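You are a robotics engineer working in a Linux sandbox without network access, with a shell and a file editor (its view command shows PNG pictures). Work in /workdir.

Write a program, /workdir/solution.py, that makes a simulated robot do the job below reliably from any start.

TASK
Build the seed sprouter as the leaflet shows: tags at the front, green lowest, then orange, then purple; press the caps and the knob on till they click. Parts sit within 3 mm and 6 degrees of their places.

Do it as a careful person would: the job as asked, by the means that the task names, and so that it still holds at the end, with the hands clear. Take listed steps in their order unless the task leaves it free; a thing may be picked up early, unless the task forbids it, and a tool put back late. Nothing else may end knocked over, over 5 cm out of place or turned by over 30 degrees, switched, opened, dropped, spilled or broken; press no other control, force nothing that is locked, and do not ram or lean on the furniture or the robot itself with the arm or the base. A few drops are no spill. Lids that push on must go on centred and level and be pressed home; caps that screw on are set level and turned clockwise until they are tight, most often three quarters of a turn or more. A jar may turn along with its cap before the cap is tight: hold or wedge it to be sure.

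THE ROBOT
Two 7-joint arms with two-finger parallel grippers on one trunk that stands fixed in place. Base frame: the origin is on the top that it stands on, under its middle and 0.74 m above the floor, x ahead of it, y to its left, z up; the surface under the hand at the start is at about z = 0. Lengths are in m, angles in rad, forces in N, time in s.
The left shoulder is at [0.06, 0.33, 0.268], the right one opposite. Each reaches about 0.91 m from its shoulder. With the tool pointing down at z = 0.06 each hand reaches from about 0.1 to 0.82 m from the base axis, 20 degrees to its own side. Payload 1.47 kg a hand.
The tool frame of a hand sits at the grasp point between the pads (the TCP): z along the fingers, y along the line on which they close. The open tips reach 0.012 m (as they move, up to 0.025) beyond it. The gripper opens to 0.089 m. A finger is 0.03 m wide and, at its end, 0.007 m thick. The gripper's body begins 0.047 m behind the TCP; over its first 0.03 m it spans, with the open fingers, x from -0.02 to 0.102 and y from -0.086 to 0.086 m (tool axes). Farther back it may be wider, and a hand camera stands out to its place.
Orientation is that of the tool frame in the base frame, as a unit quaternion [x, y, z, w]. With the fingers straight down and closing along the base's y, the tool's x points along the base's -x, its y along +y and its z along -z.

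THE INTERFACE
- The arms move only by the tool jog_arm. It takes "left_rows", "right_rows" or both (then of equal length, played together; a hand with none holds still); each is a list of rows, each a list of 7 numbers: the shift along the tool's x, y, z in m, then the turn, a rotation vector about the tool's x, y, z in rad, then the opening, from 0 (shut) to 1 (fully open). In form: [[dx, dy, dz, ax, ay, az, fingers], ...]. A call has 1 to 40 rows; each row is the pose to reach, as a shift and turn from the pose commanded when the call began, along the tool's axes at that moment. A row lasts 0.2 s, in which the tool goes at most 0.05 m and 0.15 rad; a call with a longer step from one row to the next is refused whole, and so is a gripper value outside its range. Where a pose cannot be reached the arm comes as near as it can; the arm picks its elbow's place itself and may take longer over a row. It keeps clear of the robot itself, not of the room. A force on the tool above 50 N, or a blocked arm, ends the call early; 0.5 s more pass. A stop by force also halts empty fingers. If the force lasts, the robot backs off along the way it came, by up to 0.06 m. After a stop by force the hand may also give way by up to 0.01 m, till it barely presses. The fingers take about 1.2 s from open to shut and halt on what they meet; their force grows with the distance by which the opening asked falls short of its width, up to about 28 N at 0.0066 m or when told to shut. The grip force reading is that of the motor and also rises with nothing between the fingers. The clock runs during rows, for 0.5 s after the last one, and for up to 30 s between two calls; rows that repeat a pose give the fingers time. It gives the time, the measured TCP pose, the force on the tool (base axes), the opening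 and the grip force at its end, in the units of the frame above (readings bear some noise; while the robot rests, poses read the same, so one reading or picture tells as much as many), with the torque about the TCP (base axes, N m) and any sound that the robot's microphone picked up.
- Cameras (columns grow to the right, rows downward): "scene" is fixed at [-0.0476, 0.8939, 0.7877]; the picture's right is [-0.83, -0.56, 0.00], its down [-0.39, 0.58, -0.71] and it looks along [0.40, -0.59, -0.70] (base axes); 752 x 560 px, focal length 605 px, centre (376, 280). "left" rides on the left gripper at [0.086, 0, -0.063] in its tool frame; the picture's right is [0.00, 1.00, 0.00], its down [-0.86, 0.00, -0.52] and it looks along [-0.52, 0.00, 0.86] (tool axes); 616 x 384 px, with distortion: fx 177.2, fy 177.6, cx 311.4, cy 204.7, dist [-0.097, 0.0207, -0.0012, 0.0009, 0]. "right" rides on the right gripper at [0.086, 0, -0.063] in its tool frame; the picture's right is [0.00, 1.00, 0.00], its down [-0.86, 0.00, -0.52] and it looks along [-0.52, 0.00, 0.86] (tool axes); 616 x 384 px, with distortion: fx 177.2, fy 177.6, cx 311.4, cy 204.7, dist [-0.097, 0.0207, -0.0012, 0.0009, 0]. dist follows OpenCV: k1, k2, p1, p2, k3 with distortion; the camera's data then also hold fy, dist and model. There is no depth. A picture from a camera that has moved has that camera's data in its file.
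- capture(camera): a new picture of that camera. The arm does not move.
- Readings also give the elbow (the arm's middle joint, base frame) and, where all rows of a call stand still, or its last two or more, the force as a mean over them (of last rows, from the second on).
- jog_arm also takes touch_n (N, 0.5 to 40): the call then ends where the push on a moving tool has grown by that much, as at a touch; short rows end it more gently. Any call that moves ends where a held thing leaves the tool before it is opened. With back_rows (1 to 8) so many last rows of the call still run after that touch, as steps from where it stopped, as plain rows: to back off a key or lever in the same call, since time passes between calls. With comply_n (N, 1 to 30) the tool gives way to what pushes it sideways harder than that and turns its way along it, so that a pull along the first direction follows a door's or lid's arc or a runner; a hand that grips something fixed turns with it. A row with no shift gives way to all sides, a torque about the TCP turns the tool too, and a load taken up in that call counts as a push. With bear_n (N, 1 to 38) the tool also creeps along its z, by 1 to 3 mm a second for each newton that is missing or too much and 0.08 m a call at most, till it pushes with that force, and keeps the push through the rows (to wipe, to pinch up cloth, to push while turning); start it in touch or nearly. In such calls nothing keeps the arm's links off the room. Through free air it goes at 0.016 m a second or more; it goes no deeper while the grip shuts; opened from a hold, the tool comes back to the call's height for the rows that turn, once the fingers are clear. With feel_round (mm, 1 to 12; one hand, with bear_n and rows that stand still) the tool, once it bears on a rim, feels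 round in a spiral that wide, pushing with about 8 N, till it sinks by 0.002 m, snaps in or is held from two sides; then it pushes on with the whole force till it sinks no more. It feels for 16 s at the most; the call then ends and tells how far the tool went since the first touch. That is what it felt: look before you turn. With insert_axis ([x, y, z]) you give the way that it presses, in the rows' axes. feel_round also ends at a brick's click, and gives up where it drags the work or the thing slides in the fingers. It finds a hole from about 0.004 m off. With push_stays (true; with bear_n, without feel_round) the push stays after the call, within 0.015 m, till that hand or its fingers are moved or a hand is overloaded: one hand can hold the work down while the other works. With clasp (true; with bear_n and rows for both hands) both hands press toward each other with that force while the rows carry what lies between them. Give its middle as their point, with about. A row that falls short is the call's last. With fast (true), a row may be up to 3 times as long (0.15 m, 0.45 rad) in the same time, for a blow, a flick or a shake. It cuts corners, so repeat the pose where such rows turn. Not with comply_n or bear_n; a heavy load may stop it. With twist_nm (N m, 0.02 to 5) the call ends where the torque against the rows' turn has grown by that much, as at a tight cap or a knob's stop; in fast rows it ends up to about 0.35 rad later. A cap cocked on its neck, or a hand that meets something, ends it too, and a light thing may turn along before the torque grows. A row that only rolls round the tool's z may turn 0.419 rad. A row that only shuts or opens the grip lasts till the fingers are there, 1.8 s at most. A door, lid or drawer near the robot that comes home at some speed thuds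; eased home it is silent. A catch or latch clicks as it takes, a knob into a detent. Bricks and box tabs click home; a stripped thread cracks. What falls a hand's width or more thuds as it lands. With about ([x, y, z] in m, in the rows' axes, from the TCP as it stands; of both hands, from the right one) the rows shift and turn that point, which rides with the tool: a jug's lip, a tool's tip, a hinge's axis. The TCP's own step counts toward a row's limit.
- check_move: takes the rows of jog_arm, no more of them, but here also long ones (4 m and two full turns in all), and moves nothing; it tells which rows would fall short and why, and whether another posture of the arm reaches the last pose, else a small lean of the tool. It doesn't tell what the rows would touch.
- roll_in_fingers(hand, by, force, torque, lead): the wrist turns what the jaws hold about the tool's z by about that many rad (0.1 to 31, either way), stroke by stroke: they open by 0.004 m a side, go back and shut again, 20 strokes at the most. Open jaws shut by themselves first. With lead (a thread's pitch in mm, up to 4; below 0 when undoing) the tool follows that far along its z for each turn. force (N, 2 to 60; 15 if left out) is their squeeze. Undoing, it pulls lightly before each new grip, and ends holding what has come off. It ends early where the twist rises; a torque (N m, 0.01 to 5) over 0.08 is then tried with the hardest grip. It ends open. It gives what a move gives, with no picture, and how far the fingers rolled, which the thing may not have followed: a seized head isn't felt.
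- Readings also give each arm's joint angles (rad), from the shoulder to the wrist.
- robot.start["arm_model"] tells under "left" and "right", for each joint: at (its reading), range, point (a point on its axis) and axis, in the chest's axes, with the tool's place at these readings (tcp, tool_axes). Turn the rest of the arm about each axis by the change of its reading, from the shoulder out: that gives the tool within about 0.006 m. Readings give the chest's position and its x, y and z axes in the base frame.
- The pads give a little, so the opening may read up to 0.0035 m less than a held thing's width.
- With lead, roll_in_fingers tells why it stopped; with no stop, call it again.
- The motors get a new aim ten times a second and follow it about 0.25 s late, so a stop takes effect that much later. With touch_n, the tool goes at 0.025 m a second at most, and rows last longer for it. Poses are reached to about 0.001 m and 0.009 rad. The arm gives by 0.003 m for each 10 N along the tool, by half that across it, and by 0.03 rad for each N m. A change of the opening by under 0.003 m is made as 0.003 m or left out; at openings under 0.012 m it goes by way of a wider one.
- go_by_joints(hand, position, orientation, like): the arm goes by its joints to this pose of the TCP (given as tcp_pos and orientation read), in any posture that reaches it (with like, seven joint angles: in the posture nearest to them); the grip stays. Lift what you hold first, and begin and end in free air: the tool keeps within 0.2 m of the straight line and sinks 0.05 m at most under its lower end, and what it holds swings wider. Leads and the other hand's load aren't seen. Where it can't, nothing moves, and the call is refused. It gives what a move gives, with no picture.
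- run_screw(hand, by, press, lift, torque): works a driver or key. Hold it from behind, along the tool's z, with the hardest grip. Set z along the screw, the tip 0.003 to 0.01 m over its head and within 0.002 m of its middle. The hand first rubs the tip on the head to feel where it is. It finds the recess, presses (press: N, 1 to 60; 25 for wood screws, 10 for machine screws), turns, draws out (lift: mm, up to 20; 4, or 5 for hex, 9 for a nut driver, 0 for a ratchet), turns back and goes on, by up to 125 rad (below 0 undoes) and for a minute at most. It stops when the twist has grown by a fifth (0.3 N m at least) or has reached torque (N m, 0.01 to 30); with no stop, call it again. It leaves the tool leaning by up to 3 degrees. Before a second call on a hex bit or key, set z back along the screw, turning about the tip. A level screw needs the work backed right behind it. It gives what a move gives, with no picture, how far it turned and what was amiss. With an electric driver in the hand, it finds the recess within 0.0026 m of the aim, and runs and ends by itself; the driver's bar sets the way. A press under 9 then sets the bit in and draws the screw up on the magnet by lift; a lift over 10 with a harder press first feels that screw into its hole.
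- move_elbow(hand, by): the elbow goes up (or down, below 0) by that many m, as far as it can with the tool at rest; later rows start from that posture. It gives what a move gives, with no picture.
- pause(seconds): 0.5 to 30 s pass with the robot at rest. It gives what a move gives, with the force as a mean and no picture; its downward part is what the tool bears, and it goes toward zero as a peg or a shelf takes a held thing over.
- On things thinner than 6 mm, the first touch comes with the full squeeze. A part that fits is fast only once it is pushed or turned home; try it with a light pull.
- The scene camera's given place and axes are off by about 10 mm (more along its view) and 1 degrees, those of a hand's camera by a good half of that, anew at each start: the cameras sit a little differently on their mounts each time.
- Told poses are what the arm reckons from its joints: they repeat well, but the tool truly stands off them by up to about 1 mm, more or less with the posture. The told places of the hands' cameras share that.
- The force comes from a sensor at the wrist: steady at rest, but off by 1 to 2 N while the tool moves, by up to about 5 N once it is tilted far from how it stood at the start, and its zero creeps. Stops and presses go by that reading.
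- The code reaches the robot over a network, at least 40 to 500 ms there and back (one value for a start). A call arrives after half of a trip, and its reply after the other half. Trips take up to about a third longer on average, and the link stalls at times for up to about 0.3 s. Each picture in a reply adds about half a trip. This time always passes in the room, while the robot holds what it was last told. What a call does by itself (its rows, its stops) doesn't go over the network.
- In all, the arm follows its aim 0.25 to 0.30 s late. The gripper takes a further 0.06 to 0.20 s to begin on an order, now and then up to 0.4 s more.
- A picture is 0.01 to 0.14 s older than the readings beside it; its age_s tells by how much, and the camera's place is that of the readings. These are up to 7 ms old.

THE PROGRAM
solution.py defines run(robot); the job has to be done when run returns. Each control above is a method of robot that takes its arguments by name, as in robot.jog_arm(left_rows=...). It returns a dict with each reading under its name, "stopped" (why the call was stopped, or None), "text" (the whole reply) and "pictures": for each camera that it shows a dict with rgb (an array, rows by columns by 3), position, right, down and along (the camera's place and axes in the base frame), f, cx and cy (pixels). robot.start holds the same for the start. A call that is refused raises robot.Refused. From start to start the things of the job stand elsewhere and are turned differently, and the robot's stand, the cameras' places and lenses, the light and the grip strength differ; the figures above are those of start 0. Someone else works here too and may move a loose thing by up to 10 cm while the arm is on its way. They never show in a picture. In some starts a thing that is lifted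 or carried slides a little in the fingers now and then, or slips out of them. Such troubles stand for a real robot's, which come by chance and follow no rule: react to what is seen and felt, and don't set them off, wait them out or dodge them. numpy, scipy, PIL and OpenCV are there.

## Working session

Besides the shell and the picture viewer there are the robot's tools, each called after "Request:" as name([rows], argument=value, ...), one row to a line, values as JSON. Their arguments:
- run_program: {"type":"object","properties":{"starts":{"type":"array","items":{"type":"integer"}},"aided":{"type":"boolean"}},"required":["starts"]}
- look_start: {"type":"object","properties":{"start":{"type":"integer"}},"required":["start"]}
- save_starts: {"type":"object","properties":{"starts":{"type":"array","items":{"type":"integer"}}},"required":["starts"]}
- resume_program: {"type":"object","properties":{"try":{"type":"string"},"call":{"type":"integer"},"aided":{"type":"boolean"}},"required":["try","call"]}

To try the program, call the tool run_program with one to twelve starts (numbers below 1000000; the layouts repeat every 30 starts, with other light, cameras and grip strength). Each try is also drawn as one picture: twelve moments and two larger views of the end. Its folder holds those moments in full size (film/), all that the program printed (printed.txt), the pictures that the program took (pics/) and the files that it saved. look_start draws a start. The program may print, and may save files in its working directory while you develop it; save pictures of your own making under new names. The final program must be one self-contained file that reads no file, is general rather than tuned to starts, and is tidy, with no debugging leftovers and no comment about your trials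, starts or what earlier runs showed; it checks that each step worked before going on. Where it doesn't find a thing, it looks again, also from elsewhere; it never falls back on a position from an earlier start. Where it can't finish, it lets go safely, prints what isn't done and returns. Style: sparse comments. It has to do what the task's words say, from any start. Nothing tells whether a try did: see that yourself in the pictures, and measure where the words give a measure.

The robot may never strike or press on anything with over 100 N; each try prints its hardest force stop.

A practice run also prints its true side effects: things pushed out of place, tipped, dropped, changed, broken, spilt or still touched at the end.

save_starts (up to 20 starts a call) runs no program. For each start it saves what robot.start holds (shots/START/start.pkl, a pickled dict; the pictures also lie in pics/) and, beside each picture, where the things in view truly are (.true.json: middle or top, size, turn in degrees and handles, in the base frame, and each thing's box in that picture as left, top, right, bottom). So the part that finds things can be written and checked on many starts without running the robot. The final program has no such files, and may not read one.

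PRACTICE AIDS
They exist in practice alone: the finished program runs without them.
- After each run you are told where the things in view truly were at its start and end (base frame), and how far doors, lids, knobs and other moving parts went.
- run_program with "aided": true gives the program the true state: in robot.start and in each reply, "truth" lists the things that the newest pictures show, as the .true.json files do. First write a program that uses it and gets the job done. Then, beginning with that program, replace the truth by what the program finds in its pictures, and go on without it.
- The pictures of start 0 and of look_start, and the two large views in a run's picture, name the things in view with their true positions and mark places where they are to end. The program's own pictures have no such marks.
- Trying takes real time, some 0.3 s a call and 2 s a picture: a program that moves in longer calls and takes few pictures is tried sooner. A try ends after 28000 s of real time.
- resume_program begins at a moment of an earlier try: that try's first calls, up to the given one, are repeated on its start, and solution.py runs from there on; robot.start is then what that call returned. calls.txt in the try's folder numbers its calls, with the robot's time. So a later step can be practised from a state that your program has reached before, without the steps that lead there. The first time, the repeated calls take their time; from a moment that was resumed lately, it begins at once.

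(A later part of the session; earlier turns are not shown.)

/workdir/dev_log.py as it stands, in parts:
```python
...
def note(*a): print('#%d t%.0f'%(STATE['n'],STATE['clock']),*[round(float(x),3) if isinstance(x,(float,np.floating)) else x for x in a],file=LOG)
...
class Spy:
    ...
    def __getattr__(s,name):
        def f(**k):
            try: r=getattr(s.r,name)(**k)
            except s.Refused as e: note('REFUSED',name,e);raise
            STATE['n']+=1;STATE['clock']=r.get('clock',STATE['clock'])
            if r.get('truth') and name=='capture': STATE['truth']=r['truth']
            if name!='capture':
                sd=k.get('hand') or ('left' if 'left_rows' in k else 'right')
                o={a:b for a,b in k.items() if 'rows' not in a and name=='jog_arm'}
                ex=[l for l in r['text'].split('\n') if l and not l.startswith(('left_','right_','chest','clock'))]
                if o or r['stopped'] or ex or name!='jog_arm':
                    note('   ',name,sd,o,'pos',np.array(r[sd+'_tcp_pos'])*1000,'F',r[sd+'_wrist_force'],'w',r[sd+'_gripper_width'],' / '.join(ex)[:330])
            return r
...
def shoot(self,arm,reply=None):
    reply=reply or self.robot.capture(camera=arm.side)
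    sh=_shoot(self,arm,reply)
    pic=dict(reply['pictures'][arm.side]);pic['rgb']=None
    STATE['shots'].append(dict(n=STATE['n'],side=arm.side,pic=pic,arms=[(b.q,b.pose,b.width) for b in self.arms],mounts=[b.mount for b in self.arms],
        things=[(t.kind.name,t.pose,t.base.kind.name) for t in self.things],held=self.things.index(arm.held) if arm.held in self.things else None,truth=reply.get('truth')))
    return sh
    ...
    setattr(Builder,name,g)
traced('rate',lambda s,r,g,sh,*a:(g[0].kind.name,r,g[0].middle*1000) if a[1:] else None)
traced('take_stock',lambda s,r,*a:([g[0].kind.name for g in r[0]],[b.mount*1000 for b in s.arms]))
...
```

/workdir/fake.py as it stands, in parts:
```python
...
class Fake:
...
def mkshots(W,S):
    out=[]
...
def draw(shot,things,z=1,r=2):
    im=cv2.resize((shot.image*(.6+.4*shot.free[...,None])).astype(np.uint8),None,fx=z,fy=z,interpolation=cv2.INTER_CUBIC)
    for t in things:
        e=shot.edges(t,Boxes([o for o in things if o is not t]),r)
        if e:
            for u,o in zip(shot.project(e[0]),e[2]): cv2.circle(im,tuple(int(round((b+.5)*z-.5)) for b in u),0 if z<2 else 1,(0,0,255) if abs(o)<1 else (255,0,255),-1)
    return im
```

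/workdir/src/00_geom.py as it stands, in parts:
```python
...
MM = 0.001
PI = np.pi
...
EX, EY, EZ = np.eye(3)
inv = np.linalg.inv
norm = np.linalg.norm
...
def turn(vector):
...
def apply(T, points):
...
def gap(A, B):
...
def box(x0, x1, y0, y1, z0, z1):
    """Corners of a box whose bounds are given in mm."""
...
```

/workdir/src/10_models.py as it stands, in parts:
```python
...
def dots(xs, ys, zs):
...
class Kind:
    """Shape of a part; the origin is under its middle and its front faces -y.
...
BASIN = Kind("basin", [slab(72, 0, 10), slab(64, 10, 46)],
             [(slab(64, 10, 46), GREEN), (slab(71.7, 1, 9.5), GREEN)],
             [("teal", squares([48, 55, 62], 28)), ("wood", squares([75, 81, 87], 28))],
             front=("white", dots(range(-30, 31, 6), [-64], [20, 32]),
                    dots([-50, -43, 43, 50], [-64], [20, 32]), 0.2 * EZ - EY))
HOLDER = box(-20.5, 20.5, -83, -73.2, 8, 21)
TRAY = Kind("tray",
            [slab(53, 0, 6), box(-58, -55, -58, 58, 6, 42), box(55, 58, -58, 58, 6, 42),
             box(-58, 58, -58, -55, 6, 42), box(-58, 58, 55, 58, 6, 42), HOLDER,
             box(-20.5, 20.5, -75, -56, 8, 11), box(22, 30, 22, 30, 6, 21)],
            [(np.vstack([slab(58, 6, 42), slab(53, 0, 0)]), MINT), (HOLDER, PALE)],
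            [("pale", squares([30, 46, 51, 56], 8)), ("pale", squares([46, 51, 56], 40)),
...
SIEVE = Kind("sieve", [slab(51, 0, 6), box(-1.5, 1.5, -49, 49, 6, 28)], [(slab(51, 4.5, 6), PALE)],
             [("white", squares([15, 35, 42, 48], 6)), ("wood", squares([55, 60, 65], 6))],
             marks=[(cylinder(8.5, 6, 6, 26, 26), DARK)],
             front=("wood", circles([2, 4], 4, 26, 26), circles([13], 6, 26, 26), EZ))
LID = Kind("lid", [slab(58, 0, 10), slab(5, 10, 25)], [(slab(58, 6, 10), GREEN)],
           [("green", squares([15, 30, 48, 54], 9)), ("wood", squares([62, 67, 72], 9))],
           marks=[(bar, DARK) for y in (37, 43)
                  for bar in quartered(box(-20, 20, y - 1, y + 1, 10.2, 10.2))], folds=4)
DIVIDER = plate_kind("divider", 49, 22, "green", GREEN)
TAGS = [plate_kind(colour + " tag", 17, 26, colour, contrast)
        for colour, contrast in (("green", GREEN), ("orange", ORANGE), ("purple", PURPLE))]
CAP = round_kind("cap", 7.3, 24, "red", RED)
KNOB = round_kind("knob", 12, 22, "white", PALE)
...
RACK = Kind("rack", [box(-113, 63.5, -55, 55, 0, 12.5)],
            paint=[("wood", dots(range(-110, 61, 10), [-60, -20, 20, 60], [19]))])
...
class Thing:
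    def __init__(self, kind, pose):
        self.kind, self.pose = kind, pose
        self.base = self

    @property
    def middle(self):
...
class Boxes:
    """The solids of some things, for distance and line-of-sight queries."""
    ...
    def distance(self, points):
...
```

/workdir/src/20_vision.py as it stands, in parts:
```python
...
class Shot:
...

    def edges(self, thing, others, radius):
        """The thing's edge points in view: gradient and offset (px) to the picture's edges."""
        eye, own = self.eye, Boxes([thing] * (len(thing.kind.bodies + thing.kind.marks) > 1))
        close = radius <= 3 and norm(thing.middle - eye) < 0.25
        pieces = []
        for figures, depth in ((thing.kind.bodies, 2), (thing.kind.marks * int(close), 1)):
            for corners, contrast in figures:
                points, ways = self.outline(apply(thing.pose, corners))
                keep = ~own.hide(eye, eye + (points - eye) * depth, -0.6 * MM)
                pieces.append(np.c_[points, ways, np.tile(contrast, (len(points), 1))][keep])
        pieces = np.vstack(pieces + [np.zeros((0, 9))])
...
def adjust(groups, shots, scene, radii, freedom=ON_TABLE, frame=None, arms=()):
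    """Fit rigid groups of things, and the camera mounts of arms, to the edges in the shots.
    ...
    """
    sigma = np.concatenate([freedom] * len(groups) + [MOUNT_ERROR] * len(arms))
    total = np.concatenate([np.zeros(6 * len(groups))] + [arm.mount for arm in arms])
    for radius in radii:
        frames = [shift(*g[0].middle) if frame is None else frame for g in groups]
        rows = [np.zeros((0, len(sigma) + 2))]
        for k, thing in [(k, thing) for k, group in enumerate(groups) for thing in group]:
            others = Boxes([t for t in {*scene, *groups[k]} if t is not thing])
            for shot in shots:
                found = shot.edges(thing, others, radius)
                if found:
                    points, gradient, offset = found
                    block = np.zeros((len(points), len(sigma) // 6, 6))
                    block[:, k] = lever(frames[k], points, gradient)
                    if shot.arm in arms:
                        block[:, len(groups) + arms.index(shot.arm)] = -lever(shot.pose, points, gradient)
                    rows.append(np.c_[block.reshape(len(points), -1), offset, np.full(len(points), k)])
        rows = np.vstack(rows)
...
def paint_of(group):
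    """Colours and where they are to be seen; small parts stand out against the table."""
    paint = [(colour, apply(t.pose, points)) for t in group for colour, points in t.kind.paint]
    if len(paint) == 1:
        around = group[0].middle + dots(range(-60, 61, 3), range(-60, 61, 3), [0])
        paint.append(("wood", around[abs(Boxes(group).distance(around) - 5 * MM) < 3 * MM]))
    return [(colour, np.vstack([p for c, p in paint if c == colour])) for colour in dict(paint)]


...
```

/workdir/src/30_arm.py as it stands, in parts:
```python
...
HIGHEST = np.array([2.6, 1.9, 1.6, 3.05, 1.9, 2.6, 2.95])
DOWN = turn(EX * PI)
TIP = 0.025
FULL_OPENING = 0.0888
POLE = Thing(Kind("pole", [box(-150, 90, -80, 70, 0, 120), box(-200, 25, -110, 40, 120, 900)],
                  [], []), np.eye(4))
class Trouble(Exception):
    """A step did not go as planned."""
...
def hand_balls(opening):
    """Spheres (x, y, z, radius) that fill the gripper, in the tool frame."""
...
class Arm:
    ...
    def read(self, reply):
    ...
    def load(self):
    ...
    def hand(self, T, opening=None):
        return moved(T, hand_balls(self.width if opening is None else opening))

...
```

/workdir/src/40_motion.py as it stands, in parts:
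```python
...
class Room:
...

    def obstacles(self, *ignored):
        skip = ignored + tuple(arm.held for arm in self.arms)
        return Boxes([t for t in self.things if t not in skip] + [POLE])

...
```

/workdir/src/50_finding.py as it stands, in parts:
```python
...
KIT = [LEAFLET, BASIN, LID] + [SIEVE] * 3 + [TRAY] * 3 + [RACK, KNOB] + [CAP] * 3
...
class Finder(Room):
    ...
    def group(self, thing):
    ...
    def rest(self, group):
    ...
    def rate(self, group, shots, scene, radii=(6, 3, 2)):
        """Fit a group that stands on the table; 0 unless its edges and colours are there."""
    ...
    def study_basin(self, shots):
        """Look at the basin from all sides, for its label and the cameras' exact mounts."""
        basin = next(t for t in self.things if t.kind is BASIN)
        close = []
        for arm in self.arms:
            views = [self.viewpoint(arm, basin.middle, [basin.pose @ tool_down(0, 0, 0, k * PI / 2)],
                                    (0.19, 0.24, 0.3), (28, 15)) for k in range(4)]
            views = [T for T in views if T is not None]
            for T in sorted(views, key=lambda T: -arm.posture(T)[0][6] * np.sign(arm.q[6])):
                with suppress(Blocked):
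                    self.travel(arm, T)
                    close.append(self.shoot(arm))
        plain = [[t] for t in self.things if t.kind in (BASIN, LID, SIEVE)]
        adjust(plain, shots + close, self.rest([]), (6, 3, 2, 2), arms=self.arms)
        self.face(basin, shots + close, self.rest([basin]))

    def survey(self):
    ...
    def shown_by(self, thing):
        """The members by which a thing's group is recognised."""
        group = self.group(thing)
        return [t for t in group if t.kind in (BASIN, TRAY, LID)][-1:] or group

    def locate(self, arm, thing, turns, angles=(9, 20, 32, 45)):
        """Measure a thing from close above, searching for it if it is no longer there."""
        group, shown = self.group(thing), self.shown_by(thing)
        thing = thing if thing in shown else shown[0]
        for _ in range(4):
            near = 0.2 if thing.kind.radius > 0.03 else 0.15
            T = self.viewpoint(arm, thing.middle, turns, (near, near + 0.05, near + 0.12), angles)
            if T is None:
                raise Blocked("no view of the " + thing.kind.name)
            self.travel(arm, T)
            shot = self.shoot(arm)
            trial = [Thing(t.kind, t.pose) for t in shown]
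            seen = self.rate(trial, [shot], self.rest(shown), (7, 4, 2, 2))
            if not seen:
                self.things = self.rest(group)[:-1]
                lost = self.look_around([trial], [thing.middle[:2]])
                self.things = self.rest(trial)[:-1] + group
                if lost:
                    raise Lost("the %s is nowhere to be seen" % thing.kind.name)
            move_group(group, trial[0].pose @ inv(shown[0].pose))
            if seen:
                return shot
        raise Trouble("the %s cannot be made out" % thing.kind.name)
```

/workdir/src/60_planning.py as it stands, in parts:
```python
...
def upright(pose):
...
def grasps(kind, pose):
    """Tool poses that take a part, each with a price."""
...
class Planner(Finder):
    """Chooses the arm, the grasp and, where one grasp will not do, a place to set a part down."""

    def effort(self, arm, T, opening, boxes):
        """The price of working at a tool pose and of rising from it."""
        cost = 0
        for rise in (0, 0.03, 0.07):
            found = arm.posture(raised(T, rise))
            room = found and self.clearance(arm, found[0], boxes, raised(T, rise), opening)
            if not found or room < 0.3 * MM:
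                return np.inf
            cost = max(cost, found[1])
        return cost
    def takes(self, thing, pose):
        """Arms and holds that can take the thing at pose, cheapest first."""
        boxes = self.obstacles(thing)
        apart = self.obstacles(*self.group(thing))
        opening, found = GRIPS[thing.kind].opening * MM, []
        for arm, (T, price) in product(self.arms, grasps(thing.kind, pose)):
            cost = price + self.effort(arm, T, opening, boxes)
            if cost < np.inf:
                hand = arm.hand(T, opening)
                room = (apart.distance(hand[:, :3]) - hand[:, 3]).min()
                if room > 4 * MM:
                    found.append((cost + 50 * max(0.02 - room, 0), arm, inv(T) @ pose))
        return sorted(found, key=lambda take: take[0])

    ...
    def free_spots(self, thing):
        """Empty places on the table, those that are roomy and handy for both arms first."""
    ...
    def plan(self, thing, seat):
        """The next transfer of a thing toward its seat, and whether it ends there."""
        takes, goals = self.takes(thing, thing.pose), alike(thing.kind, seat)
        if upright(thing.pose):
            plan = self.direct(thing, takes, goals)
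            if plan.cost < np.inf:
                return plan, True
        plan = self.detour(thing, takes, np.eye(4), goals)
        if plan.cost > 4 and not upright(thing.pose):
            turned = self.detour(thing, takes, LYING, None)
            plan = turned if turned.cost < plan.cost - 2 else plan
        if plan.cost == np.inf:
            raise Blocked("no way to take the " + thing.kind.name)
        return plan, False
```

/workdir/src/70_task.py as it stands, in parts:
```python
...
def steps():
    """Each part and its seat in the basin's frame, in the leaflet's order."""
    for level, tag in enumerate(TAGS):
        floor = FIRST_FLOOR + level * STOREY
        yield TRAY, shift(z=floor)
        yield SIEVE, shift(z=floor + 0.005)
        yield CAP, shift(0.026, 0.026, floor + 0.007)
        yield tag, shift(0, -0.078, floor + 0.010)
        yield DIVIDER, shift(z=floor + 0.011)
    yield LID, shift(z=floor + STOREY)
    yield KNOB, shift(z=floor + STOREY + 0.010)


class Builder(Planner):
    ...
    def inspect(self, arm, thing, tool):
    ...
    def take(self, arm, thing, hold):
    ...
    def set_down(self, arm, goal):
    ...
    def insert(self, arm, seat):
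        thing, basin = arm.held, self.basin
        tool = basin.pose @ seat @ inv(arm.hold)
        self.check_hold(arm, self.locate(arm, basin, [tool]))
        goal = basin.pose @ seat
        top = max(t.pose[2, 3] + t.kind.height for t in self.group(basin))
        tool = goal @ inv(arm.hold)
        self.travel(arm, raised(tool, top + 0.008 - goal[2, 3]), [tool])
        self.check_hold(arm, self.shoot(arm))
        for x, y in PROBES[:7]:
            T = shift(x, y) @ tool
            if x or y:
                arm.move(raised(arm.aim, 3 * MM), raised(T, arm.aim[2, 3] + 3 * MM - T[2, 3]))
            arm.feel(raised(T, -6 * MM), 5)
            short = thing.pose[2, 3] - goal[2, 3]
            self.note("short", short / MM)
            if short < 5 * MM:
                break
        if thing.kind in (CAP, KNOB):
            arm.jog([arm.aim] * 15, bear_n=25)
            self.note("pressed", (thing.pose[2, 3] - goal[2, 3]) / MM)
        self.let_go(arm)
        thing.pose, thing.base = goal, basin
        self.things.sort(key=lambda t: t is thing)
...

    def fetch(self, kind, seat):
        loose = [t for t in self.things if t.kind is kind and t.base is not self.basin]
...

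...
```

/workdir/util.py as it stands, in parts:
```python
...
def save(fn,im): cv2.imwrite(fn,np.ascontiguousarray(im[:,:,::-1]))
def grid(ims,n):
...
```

View /workdir/runs/010_start1/film.png

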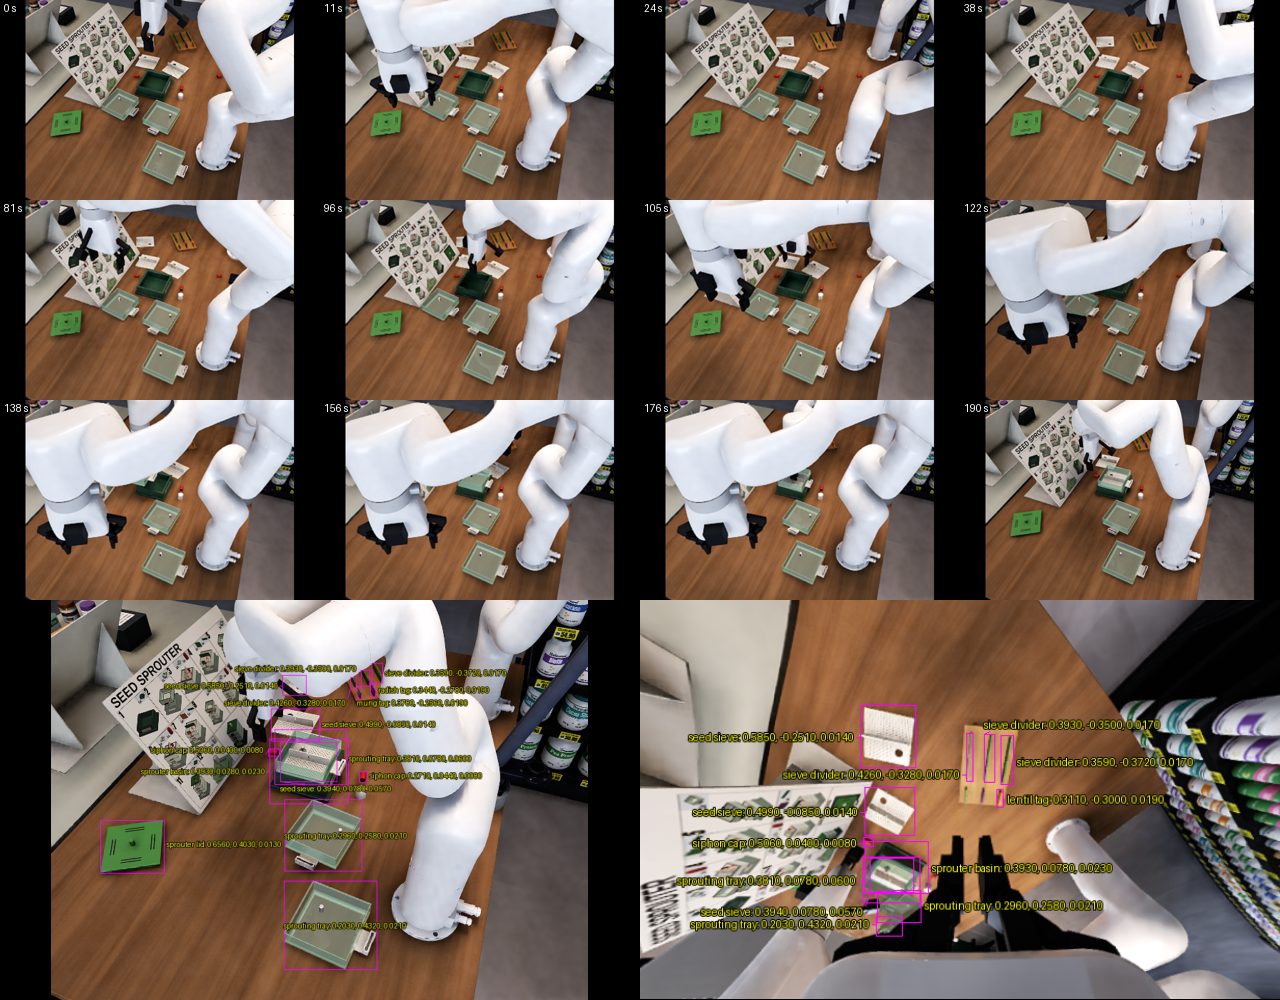

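```bash
cd /workdir && sed -i "s/not l.startswith(('left_','right_','chest','clock'))\]/not l.startswith(('left_','right_','chest','clock','left joints','right joints'))];ex=[l.replace('the force on the tool changed by as much as was asked','TOUCH').split('; the commanded')[0] for l in ex]/" dev_log.py && cat >> fake.py <<'E'
KINDS={k.name:k for k in KIT+TAGS+[DIVIDER]}
def runlog(d):
    d=glob.glob('/workdir/runs/'+d+'*')[0] if 'start' not in d else '/workdir/runs/'+d
    S=pickle.load(open(d+'/shots.pkl','rb'))
    for s in S: s['d']=d
    return S
def state(s,mounts=None):
    W=Builder(Fake(int(s['d'].split('start')[-1])));W.note=print
    for a,m in zip(W.arms,mounts or s['mounts']): a.mount=m
    pic=dict(s['pic']);pic['rgb']=cv2.imread('%s/pics/%03d_%s.png'%(s['d'],s['n'],s['side']))[:,:,::-1].copy()
    W.things=[Thing(KINDS[n],p) for n,p,b in s['things']]
    for t,(n,p,b) in zip(W.things,s['things']):
        if b!=n: t.base=next(x for x in W.things if x.kind.name==b)
    sh=mkshots(W,[(s['side'],pic,s['arms'])])[0]
    if s['held'] is not None: sh.arm.held=W.things[s['held']];sh.arm.hold=inv(sh.arm.pose)@sh.arm.held.pose
    W.basin=next((t for t in W.things if t.kind is BASIN),None)
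    W.table=s.get('table') if s.get('table') is not None else np.float32([[0,-.6],[.75,-.6],[.75,.7],[0,.7]])[:,None]
    return W,sh
def at(S,n): return [s for s in S if s['n']<=n][-1]
E
cat > t.py <<'E'
from fake import *
S=runlog('010');ims=[]
for n in (27,29,31,33,46,52,54,61,67,69,73,76):
    W,sh=state(at(S,n));ims.append(draw(sh,W.things,2)[:560,330:900])
save('v/a.png',cv2.resize(grid(ims,4),None,fx=.85,fy=.85,interpolation=cv2.INTER_AREA))
print(at(S,67)['truth'])
cap=min([t for t in W.things if t.kind is CAP],key=lambda t:-t.middle[0])
print([(round(c,2),a.side) for c,a,h in W.takes(cap,cap.pose)])
print(np.array(W.free_spots(cap))[:,:2].T)
for T,p in grasps(CAP,cap.pose):
    h=W.arms[0].hand(T,.028);print((h[:,2]-h[:,3]).min(),(W.obstacles(cap).distance(h[:,:3])-h[:,3]).min())
E
python3 t.py | cut -c1-700
```

```text
[ WARN:0@0.589] global loadsave.cpp:275 findDecoder imread_('/workdir/runs/010_start1/pics/027_left.png'): can't open/read file: check file path/integrity
Traceback (most recent call last):
  File "/workdir/t.py", line 4, in <module>
    W,sh=state(at(S,n));ims.append(draw(sh,W.things,2)[:560,330:900])
         ~~~~~^^^^^^^^^
  File "/workdir/fake.py", line 39, in state
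    pic=dict(s['pic']);pic['rgb']=cv2.imread('%s/pics/%03d_%s.png'%(s['d'],s['n'],s['side']))[:,:,::-1].copy()
                                  ~~~~~~~~~~~~~~~~~~~~~~~~~~~~~~~~~~~~~~~~~~~~~~~~~~~~~~~~~~~^^^^^^^^^^
TypeError: 'NoneType' object is not subscriptable
```

View /workdir/v/a.png

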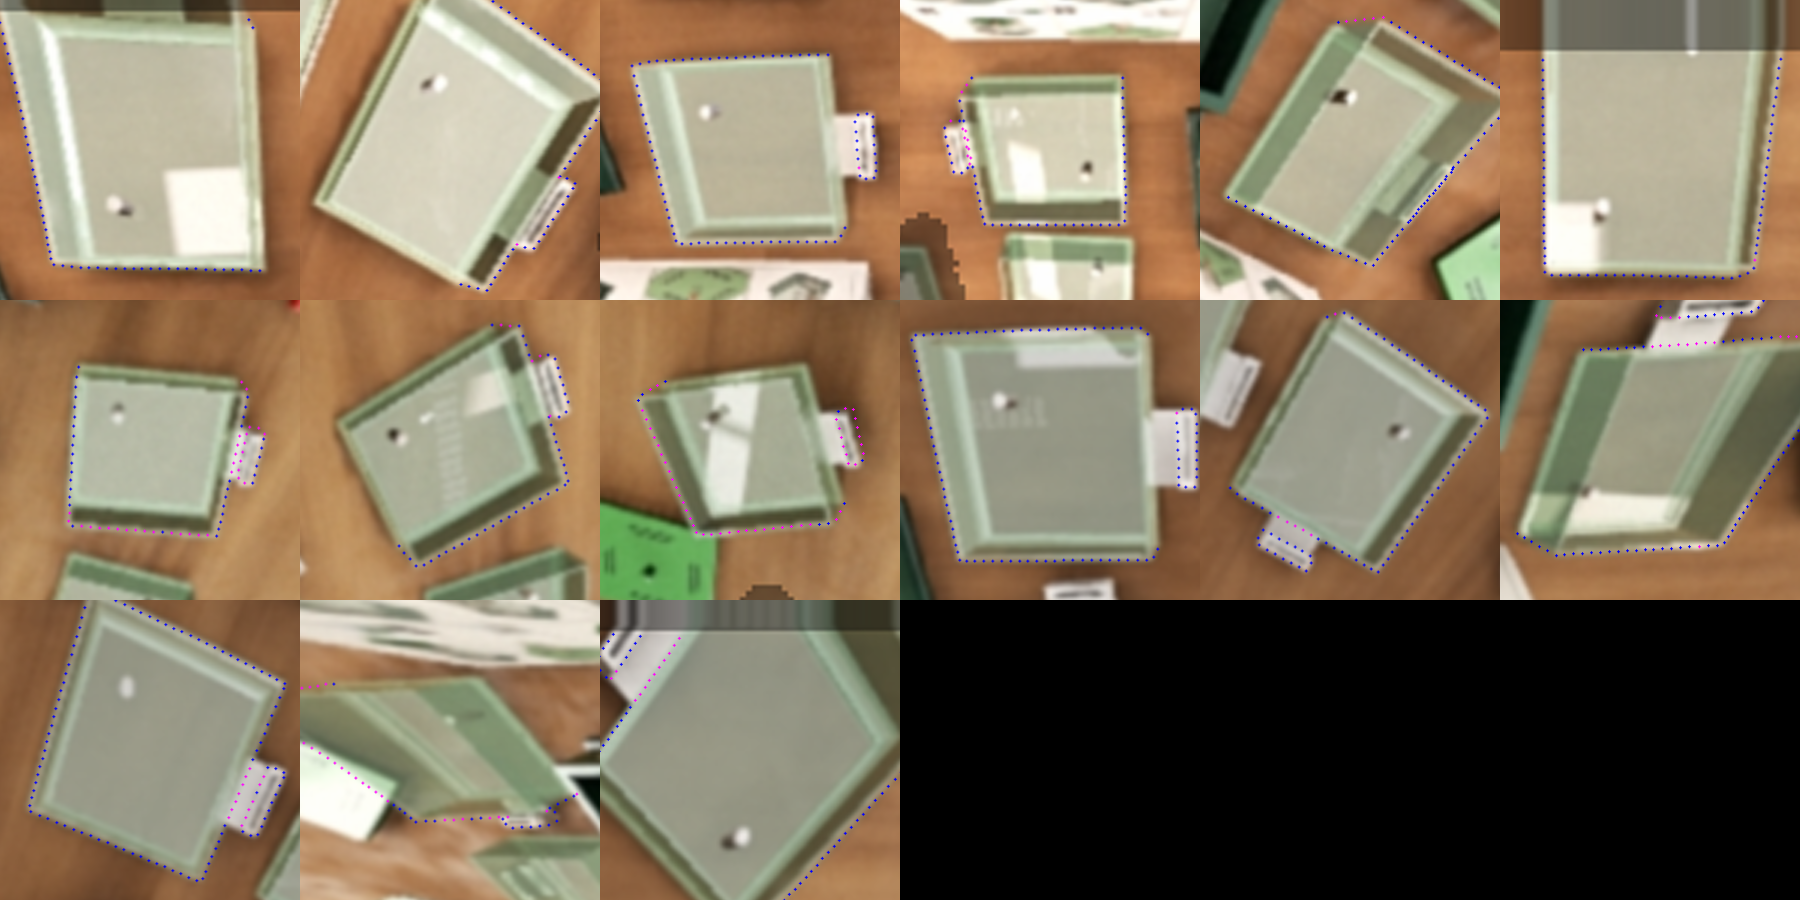

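```bash
cd /workdir && ls runs/010_start1/pics/*.png | xargs -n1 basename | tr '\n' ' '; tail -3 runs/010_start1/calls.txt | cut -c1-150; df -h /workdir | tail -1; du -sh runs/010_start1
```

```text
000_left.png 000_right.png 000_scene.png 005_left.png 009_left.png 011_left.png 018_left.png 021_right.png 023_right.png 026_right.png 031_right.png 035_left.png 038_left.png 040_left.png 043_left.png 047_right.png 049_right.png 052_right.png 054_right.png 059_right.png 067_right.png 069_right.png 074_right.png 078_right.png 085_right.png 087_right.png 092_right.png 096_left.png 74 183.9 s jog_arm
75 189.2 s jog_arm
76 189.4 s capture
/dev/vda        252G  1.7G   80G   3% /
15M	runs/010_start1
```

```bash
cd /workdir && python3 - <<'E'
s=open('fake.py').read()
s=s.replace("    for s in S: s['d']=d\n","    fs=sorted(glob.glob(d+'/pics/*_[lr]*.png'),key=lambda f:(int(f.split('/')[-1].split('_')[0]),f))\n    for s,f in zip(S,fs): s['d']=d;s['f']=f\n")
s=s.replace("'%s/pics/%03d_%s.png'%(s['d'],s['n'],s['side'])","s['f']")
open('fake.py','w').write(s)
E
python3 t.py | cut -c1-700
```

```text
[{'name': 'sprouter basin', 'centre': [0.393, 0.078, 0.023], 'size': [0.144, 0.144, 0.046], 'yaw': -90.0, 'tilt': 0, 'foot_top_z': [0.0, 0.046]}, {'name': 'sprouting tray', 'centre': [0.296, 0.258, 0.021], 'size': [0.116, 0.141, 0.042], 'yaw': 173.0, 'tilt': 0, 'foot_top_z': [0.0, 0.042]}, {'name': 'seed sieve', 'centre': [0.337, 0.076, 0.175], 'size': [0.102, 0.102, 0.028], 'yaw': -90.0, 'tilt': 0, 'foot_top_z': [0.161, 0.189]}, {'name': 'sieve divider', 'centre': [0.359, -0.372, 0.017], 'size': [0.098, 0.003, 0.022], 'yaw': -56.0, 'tilt': 0, 'foot_top_z': [0.006, 0.028]}, {'name': 'mung tag', 'centre': [0.378, -0.256, 0.019], 'size': [0.034, 0.003, 0.026], 'yaw': -56.0, 'tilt': 0, 'foot_to
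[]
[[ 0.225  0.275  0.35   0.3    0.2    0.45   0.45   0.4    0.5    0.375  0.45   0.2    0.2    0.55 ]
 [-0.05  -0.1   -0.1   -0.175  0.025  0.25   0.325  0.375  0.375  0.45   0.425  0.1   -0.125 -0.425]]
0.0014992818030202834 -0.03726266321238742
0.002499999999999995 0.0024043315891748296
0.002499999999999995 -0.00017709147540327305
```

View /workdir/v/a.png

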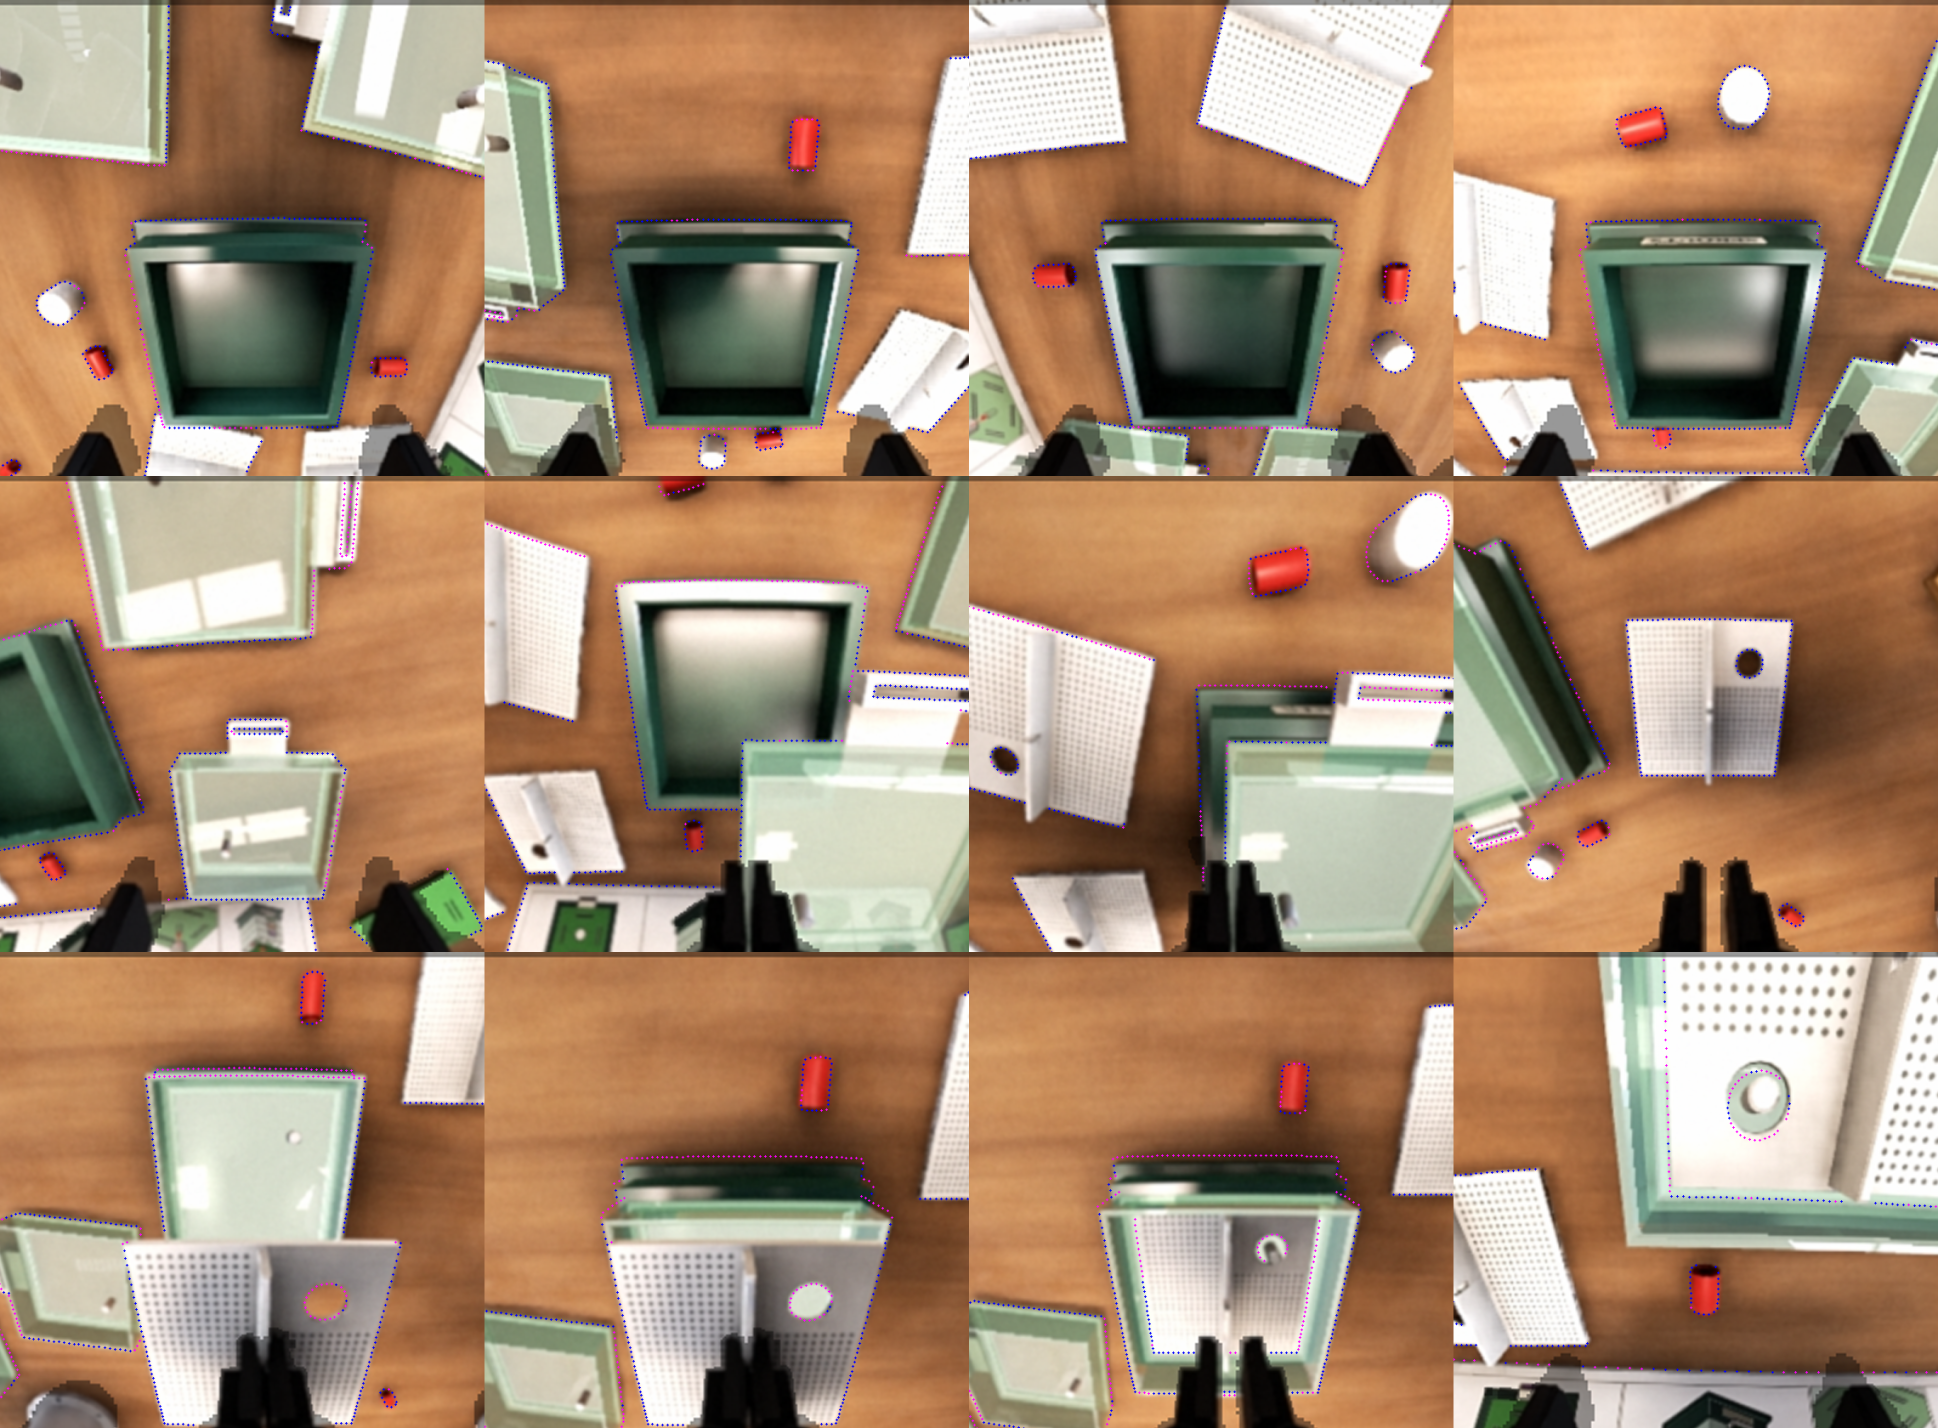

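```bash
cd /workdir && cat > t.py <<'E'
from fake import *
for s in (0,15,19,4):
  S=pickle.load(open(glob.glob(f'runs/00[89]_start{s}/survey.pkl')[0],'rb'))
  for side in('left','right'):
    out=[]
    for ch in (0,2):
      A=[];B=[]
      for sd,p,_ in S:
        if sd!=side: continue
        im=cv2.GaussianBlur(p['rgb'].astype(np.float32),(0,0),1);lo=cv2.GaussianBlur(im,(0,0),3)
        gy,gx=np.gradient(im[...,1]);Y,X=np.mgrid[:384,:616]
        m=(cv2.dilate(np.ptp(lo,axis=2),np.ones((5,5)))<28)&(np.hypot(gx,gy)>15)
        A.append(np.c_[gx[m],gy[m],(gx*(X-311)+gy*(Y-204))[m]/200,im[...,1][m],np.ones(m.sum())]);B.append(im[...,ch][m])
      out.append(np.linalg.lstsq(np.vstack(A),np.concatenate(B),rcond=None)[0][:3].round(2))
    print(s,side,*out)
S=runlog('010');ims=[]
for n,u in ((52,(270,66)),(67,(270,72)),(46,(275,165)),(46,(345,235)),(67,(350,90)),(61,(330,100))):
    im=cv2.imread(at(S,n)['f'])[:,:,::-1];ims.append(cv2.resize(im[u[1]-20:u[1]+20,u[0]-30:u[0]+30],None,fx=9,fy=9,interpolation=cv2.INTER_NEAREST))
save('v/a.png',grid(ims,3))
E
python3 t.py
```

```text
0 left [ 0.01 -0.02 -0.03] [-0.   -0.01 -0.04]
0 right [ 0.    0.01 -0.01] [ 0.02  0.02 -0.03]
15 left [-0.01  0.   -0.03] [0.01 0.   0.01]
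15 right [ 0.    0.02 -0.01] [-0.03 -0.01 -0.02]
19 left [-0.01  0.   -0.01] [ 0.01  0.01 -0.  ]
19 right [-0.   -0.01 -0.01] [0.01 0.01 0.01]
4 left [-0.   -0.   -0.02] [ 0.01  0.01 -0.01]
4 right [ 0.01  0.01 -0.01] [-0.    0.02 -0.02]
```

View /workdir/v/a.png

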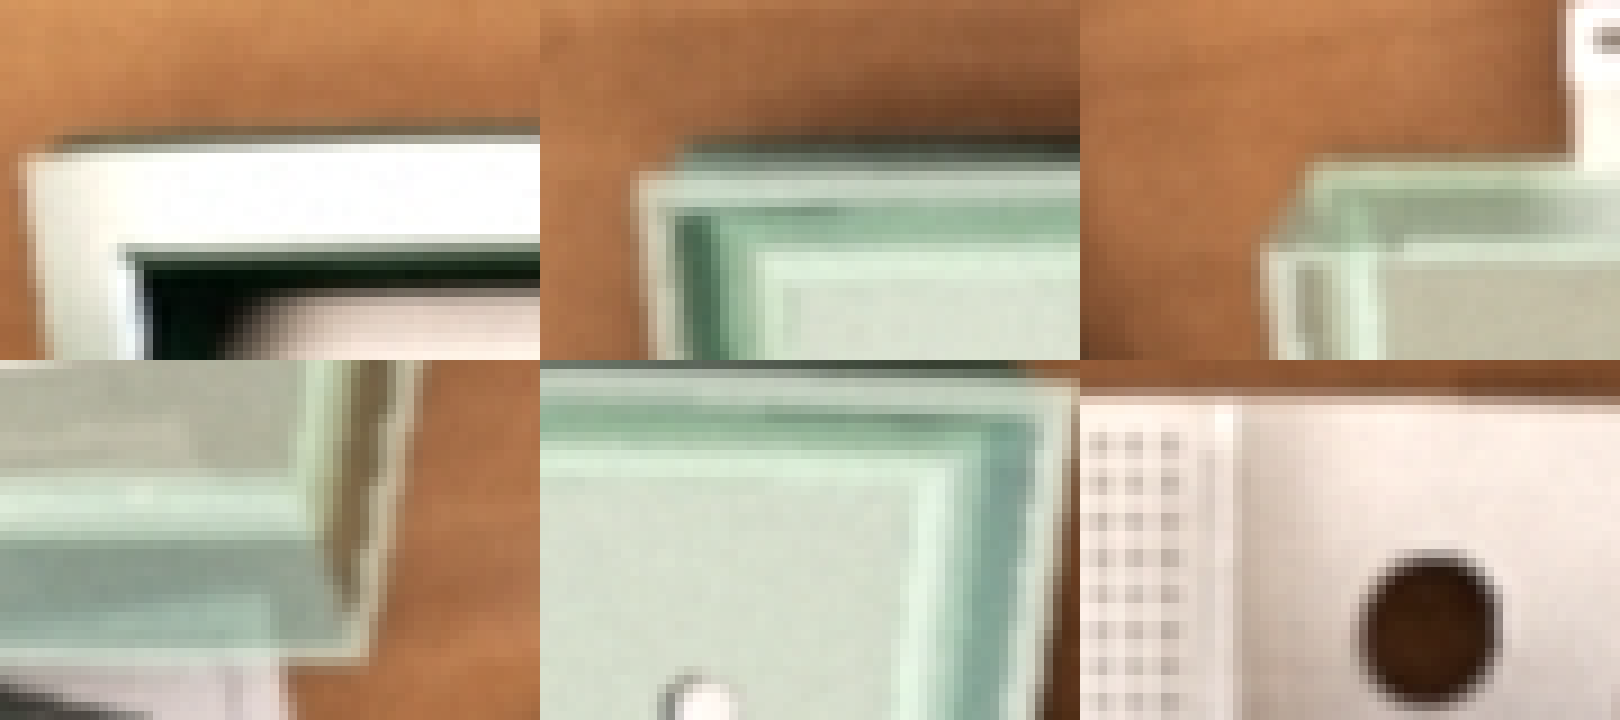

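```bash
cd /workdir && cat > t.py <<'E'
from fake import *
S=runlog('010');M=S[-1]['mounts']
for s in S:
    W,sh=state(s,M)
    W2,_=state(at(S,46))
    th=W.things if s['n']>=46 else W2.things
    o=[]
    for t in th:
        if t.kind is BASIN or t.kind is SIEVE and norm(t.middle[:2]-[.499,-.085])<.01:
            su=adjust([[t]],[sh],th,(4,2,2))[0];o.append('%s %.2f %s'%(t.kind.name,su,(t.middle[:2]*1000).round(1)))
    print(s['n'],s['side'][0],(sh.eye*1000).round(),*o)
E
python3 t.py
```

```text
0 l [253. 198. 405.] basin 0.98 [392.9  76.7] sieve 0.92 [498.6 -87.4]
0 r [ 269. -164.  406.] basin 0.95 [393.6  79.5] sieve 0.94 [499.3 -85.5]
4 l [499.  31. 381.] basin 0.98 [392.3  76.5] sieve 0.97 [498.5 -86.5]
7 l [436. 402. 382.] basin 0.00 [393.   77.5] sieve 0.00 [498.6 -85.8]
9 l [635. 300. 382.] basin 0.97 [392.   76.7] sieve 0.93 [498.6 -86.3]
14 l [314. 103. 382.] basin 0.98 [392.5  76.9] sieve 0.96 [498.3 -86.6]
16 r [495. -34. 400.] basin 0.97 [392.   77.8] sieve 0.97 [498.1 -85.2]
18 r [ 433. -399.  401.] basin 0.00 [393.   77.5] sieve 0.00 [498.6 -85.8]
20 r [ 639. -295.  400.] basin 0.84 [392.   79.2] sieve 0.93 [498.3 -84.3]
24 r [321. -99. 400.] basin 0.97 [393.5  78.6] sieve 0.93 [498.6 -85.2]
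27 l [392. 177. 202.] basin 0.98 [393.1  77.1] sieve 0.88 [500.4 -86.3]
29 l [494.  78. 202.] basin 0.98 [393.   77.1] sieve 0.98 [498.8 -86.1]
31 l [393. -24. 201.] basin 0.92 [393.2  77.6] sieve 0.95 [498.6 -85.8]
33 l [293.  77. 203.] basin 0.98 [393.4  77.5] sieve 0.90 [499.4 -85.7]
36 r [399. -28. 221.] basin 0.91 [393.3  78. ] sieve 0.97 [498.5 -85.5]
38 r [496.  82. 221.] basin 0.97 [392.5  77.6] sieve 0.98 [498.6 -85.6]
40 r [386. 180. 221.] basin 0.99 [392.6  78.3] sieve 0.88 [498.7 -86.1]
42 r [288.  71. 220.] basin 0.97 [392.8  78.1] sieve 0.92 [498.4 -86. ]
46 r [361. 259. 229.] basin 0.93 [391.8  76.9] sieve 0.94 [498.3 -86.9]
52 r [358.  72. 230.] basin 0.97 [391.7  78.1] sieve 0.95 [498.3 -85.5]
54 r [303.  16. 173.] basin 0.79 [393.   77.6] sieve 0.95 [499.  -85.9]
58 r [302.  16. 219.] basin 0.79 [392.7  77.4] sieve 0.94 [498.7 -86.1]
61 r [377. -83. 221.] basin 0.94 [393.5  79.2] sieve 0.89 [499.  -86.1]
67 r [426.  82. 270.] basin 0.93 [393.3  77.5] sieve 0.97 [498.4 -85.4]
69 r [483.  84. 199.] basin 0.97 [392.3  78.1] sieve 0.98 [498.4 -85.3]
73 r [484.  84. 214.] basin 0.88 [392.8  78.3] sieve 0.97 [498.5 -85.2]
76 l [425.  38. 146.] basin 0.00 [395.8  78.3] sieve 0.97 [498.6 -85.1]
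```

```bash
cd /workdir && cat > ed.py <<'E'
def sub(p,*pairs):
    p='/workdir/'+p;s=open(p).read()
    for a,b in zip(pairs[::2],pairs[1::2]):
        if isinstance(a,tuple):
            i=s.index(a[0]);j=s.index(a[1],i) if a[1] else len(s);s=s[:i]+b+s[j:]
        else:
            assert s.count(a)==1,(p,a,s.count(a));s=s.replace(a,b)
    open(p,'w').write(s)
E
python3 - <<'E'
from ed import sub
sub('src/10_models.py','front=("white", dots(range(-30, 31, 6)','front=("pale", dots(range(-30, 31, 6)','0.2 * EZ - EY','0.5 * EZ - EY',
 'LEAN =','SPROUTER = Kind("sprouter", [box(-60, 60, -83, 60, 0, 165)])\nLEAN =')
sub('src/20_vision.py','def edges(self, thing, others, radius):','def edges(self, thing, own, others, radius):',
 'eye, own = self.eye, Boxes([thing] * (len(thing.kind.bodies + thing.kind.marks) > 1))','eye = self.eye',
 '            for shot in shots:\n                found = shot.edges(thing, others, radius)','            own = Boxes([t for t in groups[k] if len(t.kind.bodies + t.kind.marks) > 1])\n            for shot in shots:\n                found = shot.edges(thing, own, others, radius)',
 '''    paint = [(colour, apply(t.pose, points)) for t in group for''','''    group = group if group[0].kind is RACK else group[:1]
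    paint = [(colour, apply(t.pose, points)) for t in group for''')
sub('src/30_arm.py','hand_balls(self.width if opening is None else opening)','hand_balls(max(self.width, self.opening) if opening is None else opening)')
sub('src/50_finding.py','if t.kind in (BASIN, TRAY, LID)][-1:] or group','if t.kind in (BASIN, TRAY, LID)][::-1] or group','(28, 15))','(33, 24))',
 '        for _ in range(4):\n            near','        arm.opening = arm.opening if arm.held else FULL_OPENING\n        for _ in range(4):\n            near',
 'self.rate(trial, [shot], self.rest(shown), (7','self.rate(trial, [shot], self.rest(group), (7')
sub('src/40_motion.py','    def obstacles(self, *ignored):','    def obstacles(self, *ignored, extra=()):','if t not in skip] + [POLE])','if t not in skip] + [POLE, *extra])')
sub('src/60_planning.py','''set a part down."""
''','''set a part down."""

    reserved = ()
''','apart = self.obstacles(*self.group(thing))','apart = self.obstacles(*self.group(thing), extra=self.reserved)')
sub('src/70_task.py','0.040','0.039','0.036','0.035','floor + 0.005','floor + 0.004','floor + 0.011','floor + 0.010',
 'self.locate(arm, basin, [tool]))','self.locate(arm, basin, [tool], (3, 12, 24, 36)))',
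 ('    def fetch','def run'),'''    def transfer(self, thing, seat):
        """Carry a thing one stage on its way; True once it is in its seat."""
        if not upright(thing.pose) and not thing.checked:
            arm = min(self.arms, key=lambda arm: abs(norm(arm.shoulder - thing.middle) - 0.48))
            self.inspect(arm, thing, next(grasps(thing.kind, thing.pose))[0])
        plan, last = self.plan(thing, self.basin.pose @ seat)
        self.note("plan", thing.kind.name, plan.arm.side, plan.cost, last, plan.goal[:3, 3])
        before = thing.pose
        self.inspect(plan.arm, thing, before @ inv(plan.hold))
        distance, angle = gap(before, thing.pose)
        self.note("seen", distance / MM, angle)
        if distance > 6 * MM or angle > 0.15:
            return False
        self.take(plan.arm, thing, plan.hold)
        if last:
            self.insert(plan.arm, inv(self.basin.pose) @ plan.goal)
        else:
            self.set_down(plan.arm, plan.goal)
        return last

    def lay_out(self):
        """Stand the caps up, and get them and the knob out of the growing sprouter's way."""
        self.reserved = [Thing(SPROUTER, self.basin.pose)]
        seats = dict(steps())
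        for thing in [t for t in self.things if t.kind in (CAP, KNOB)]:
            for _ in range(6):
                if not (upright(thing.pose) and len(self.takes(thing, thing.pose)) > 40):
                    self.transfer(thing, seats[thing.kind])
        self.reserved = ()

    def fetch(self, kind, seat):
        loose = [t for t in self.things if t.kind is kind and t.base is not self.basin]
        thing = min(loose, key=lambda t: norm(t.middle - self.basin.middle) - upright(t.pose))
        for _ in range(8):
            if self.transfer(thing, seat):
                return
        raise Trouble("the %s could not be brought to its seat" % kind.name)

    def build(self):
        self.survey()
        self.basin = next(t for t in self.things if t.kind is BASIN)
        self.lay_out()
        for kind, seat in steps():
            self.fetch(kind, seat)


''','''turn(EX * PI)

''','''turn(EX * PI)
        cap.checked = True

''')
sub('src/10_models.py','        self.base = self\n','        self.base, self.checked = self, False\n')
sub('src/60_planning.py','        if upright(thing.pose):\n            plan','        if upright(thing.pose) and not self.reserved:\n            plan')
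sub('fake.py','shot.edges(t,Boxes([o','shot.edges(t,Boxes([x for x in things if x.base is t.base and len(x.kind.bodies+x.kind.marks)>1]),Boxes([o')
sub('dev_log.py',"truth=reply.get('truth')","truth=reply.get('truth'),table=getattr(self,'table',None)","if a[1:] else None","if a[1:] else None")
E
./build.sh dev_log.py
```

```text
(no output)
```

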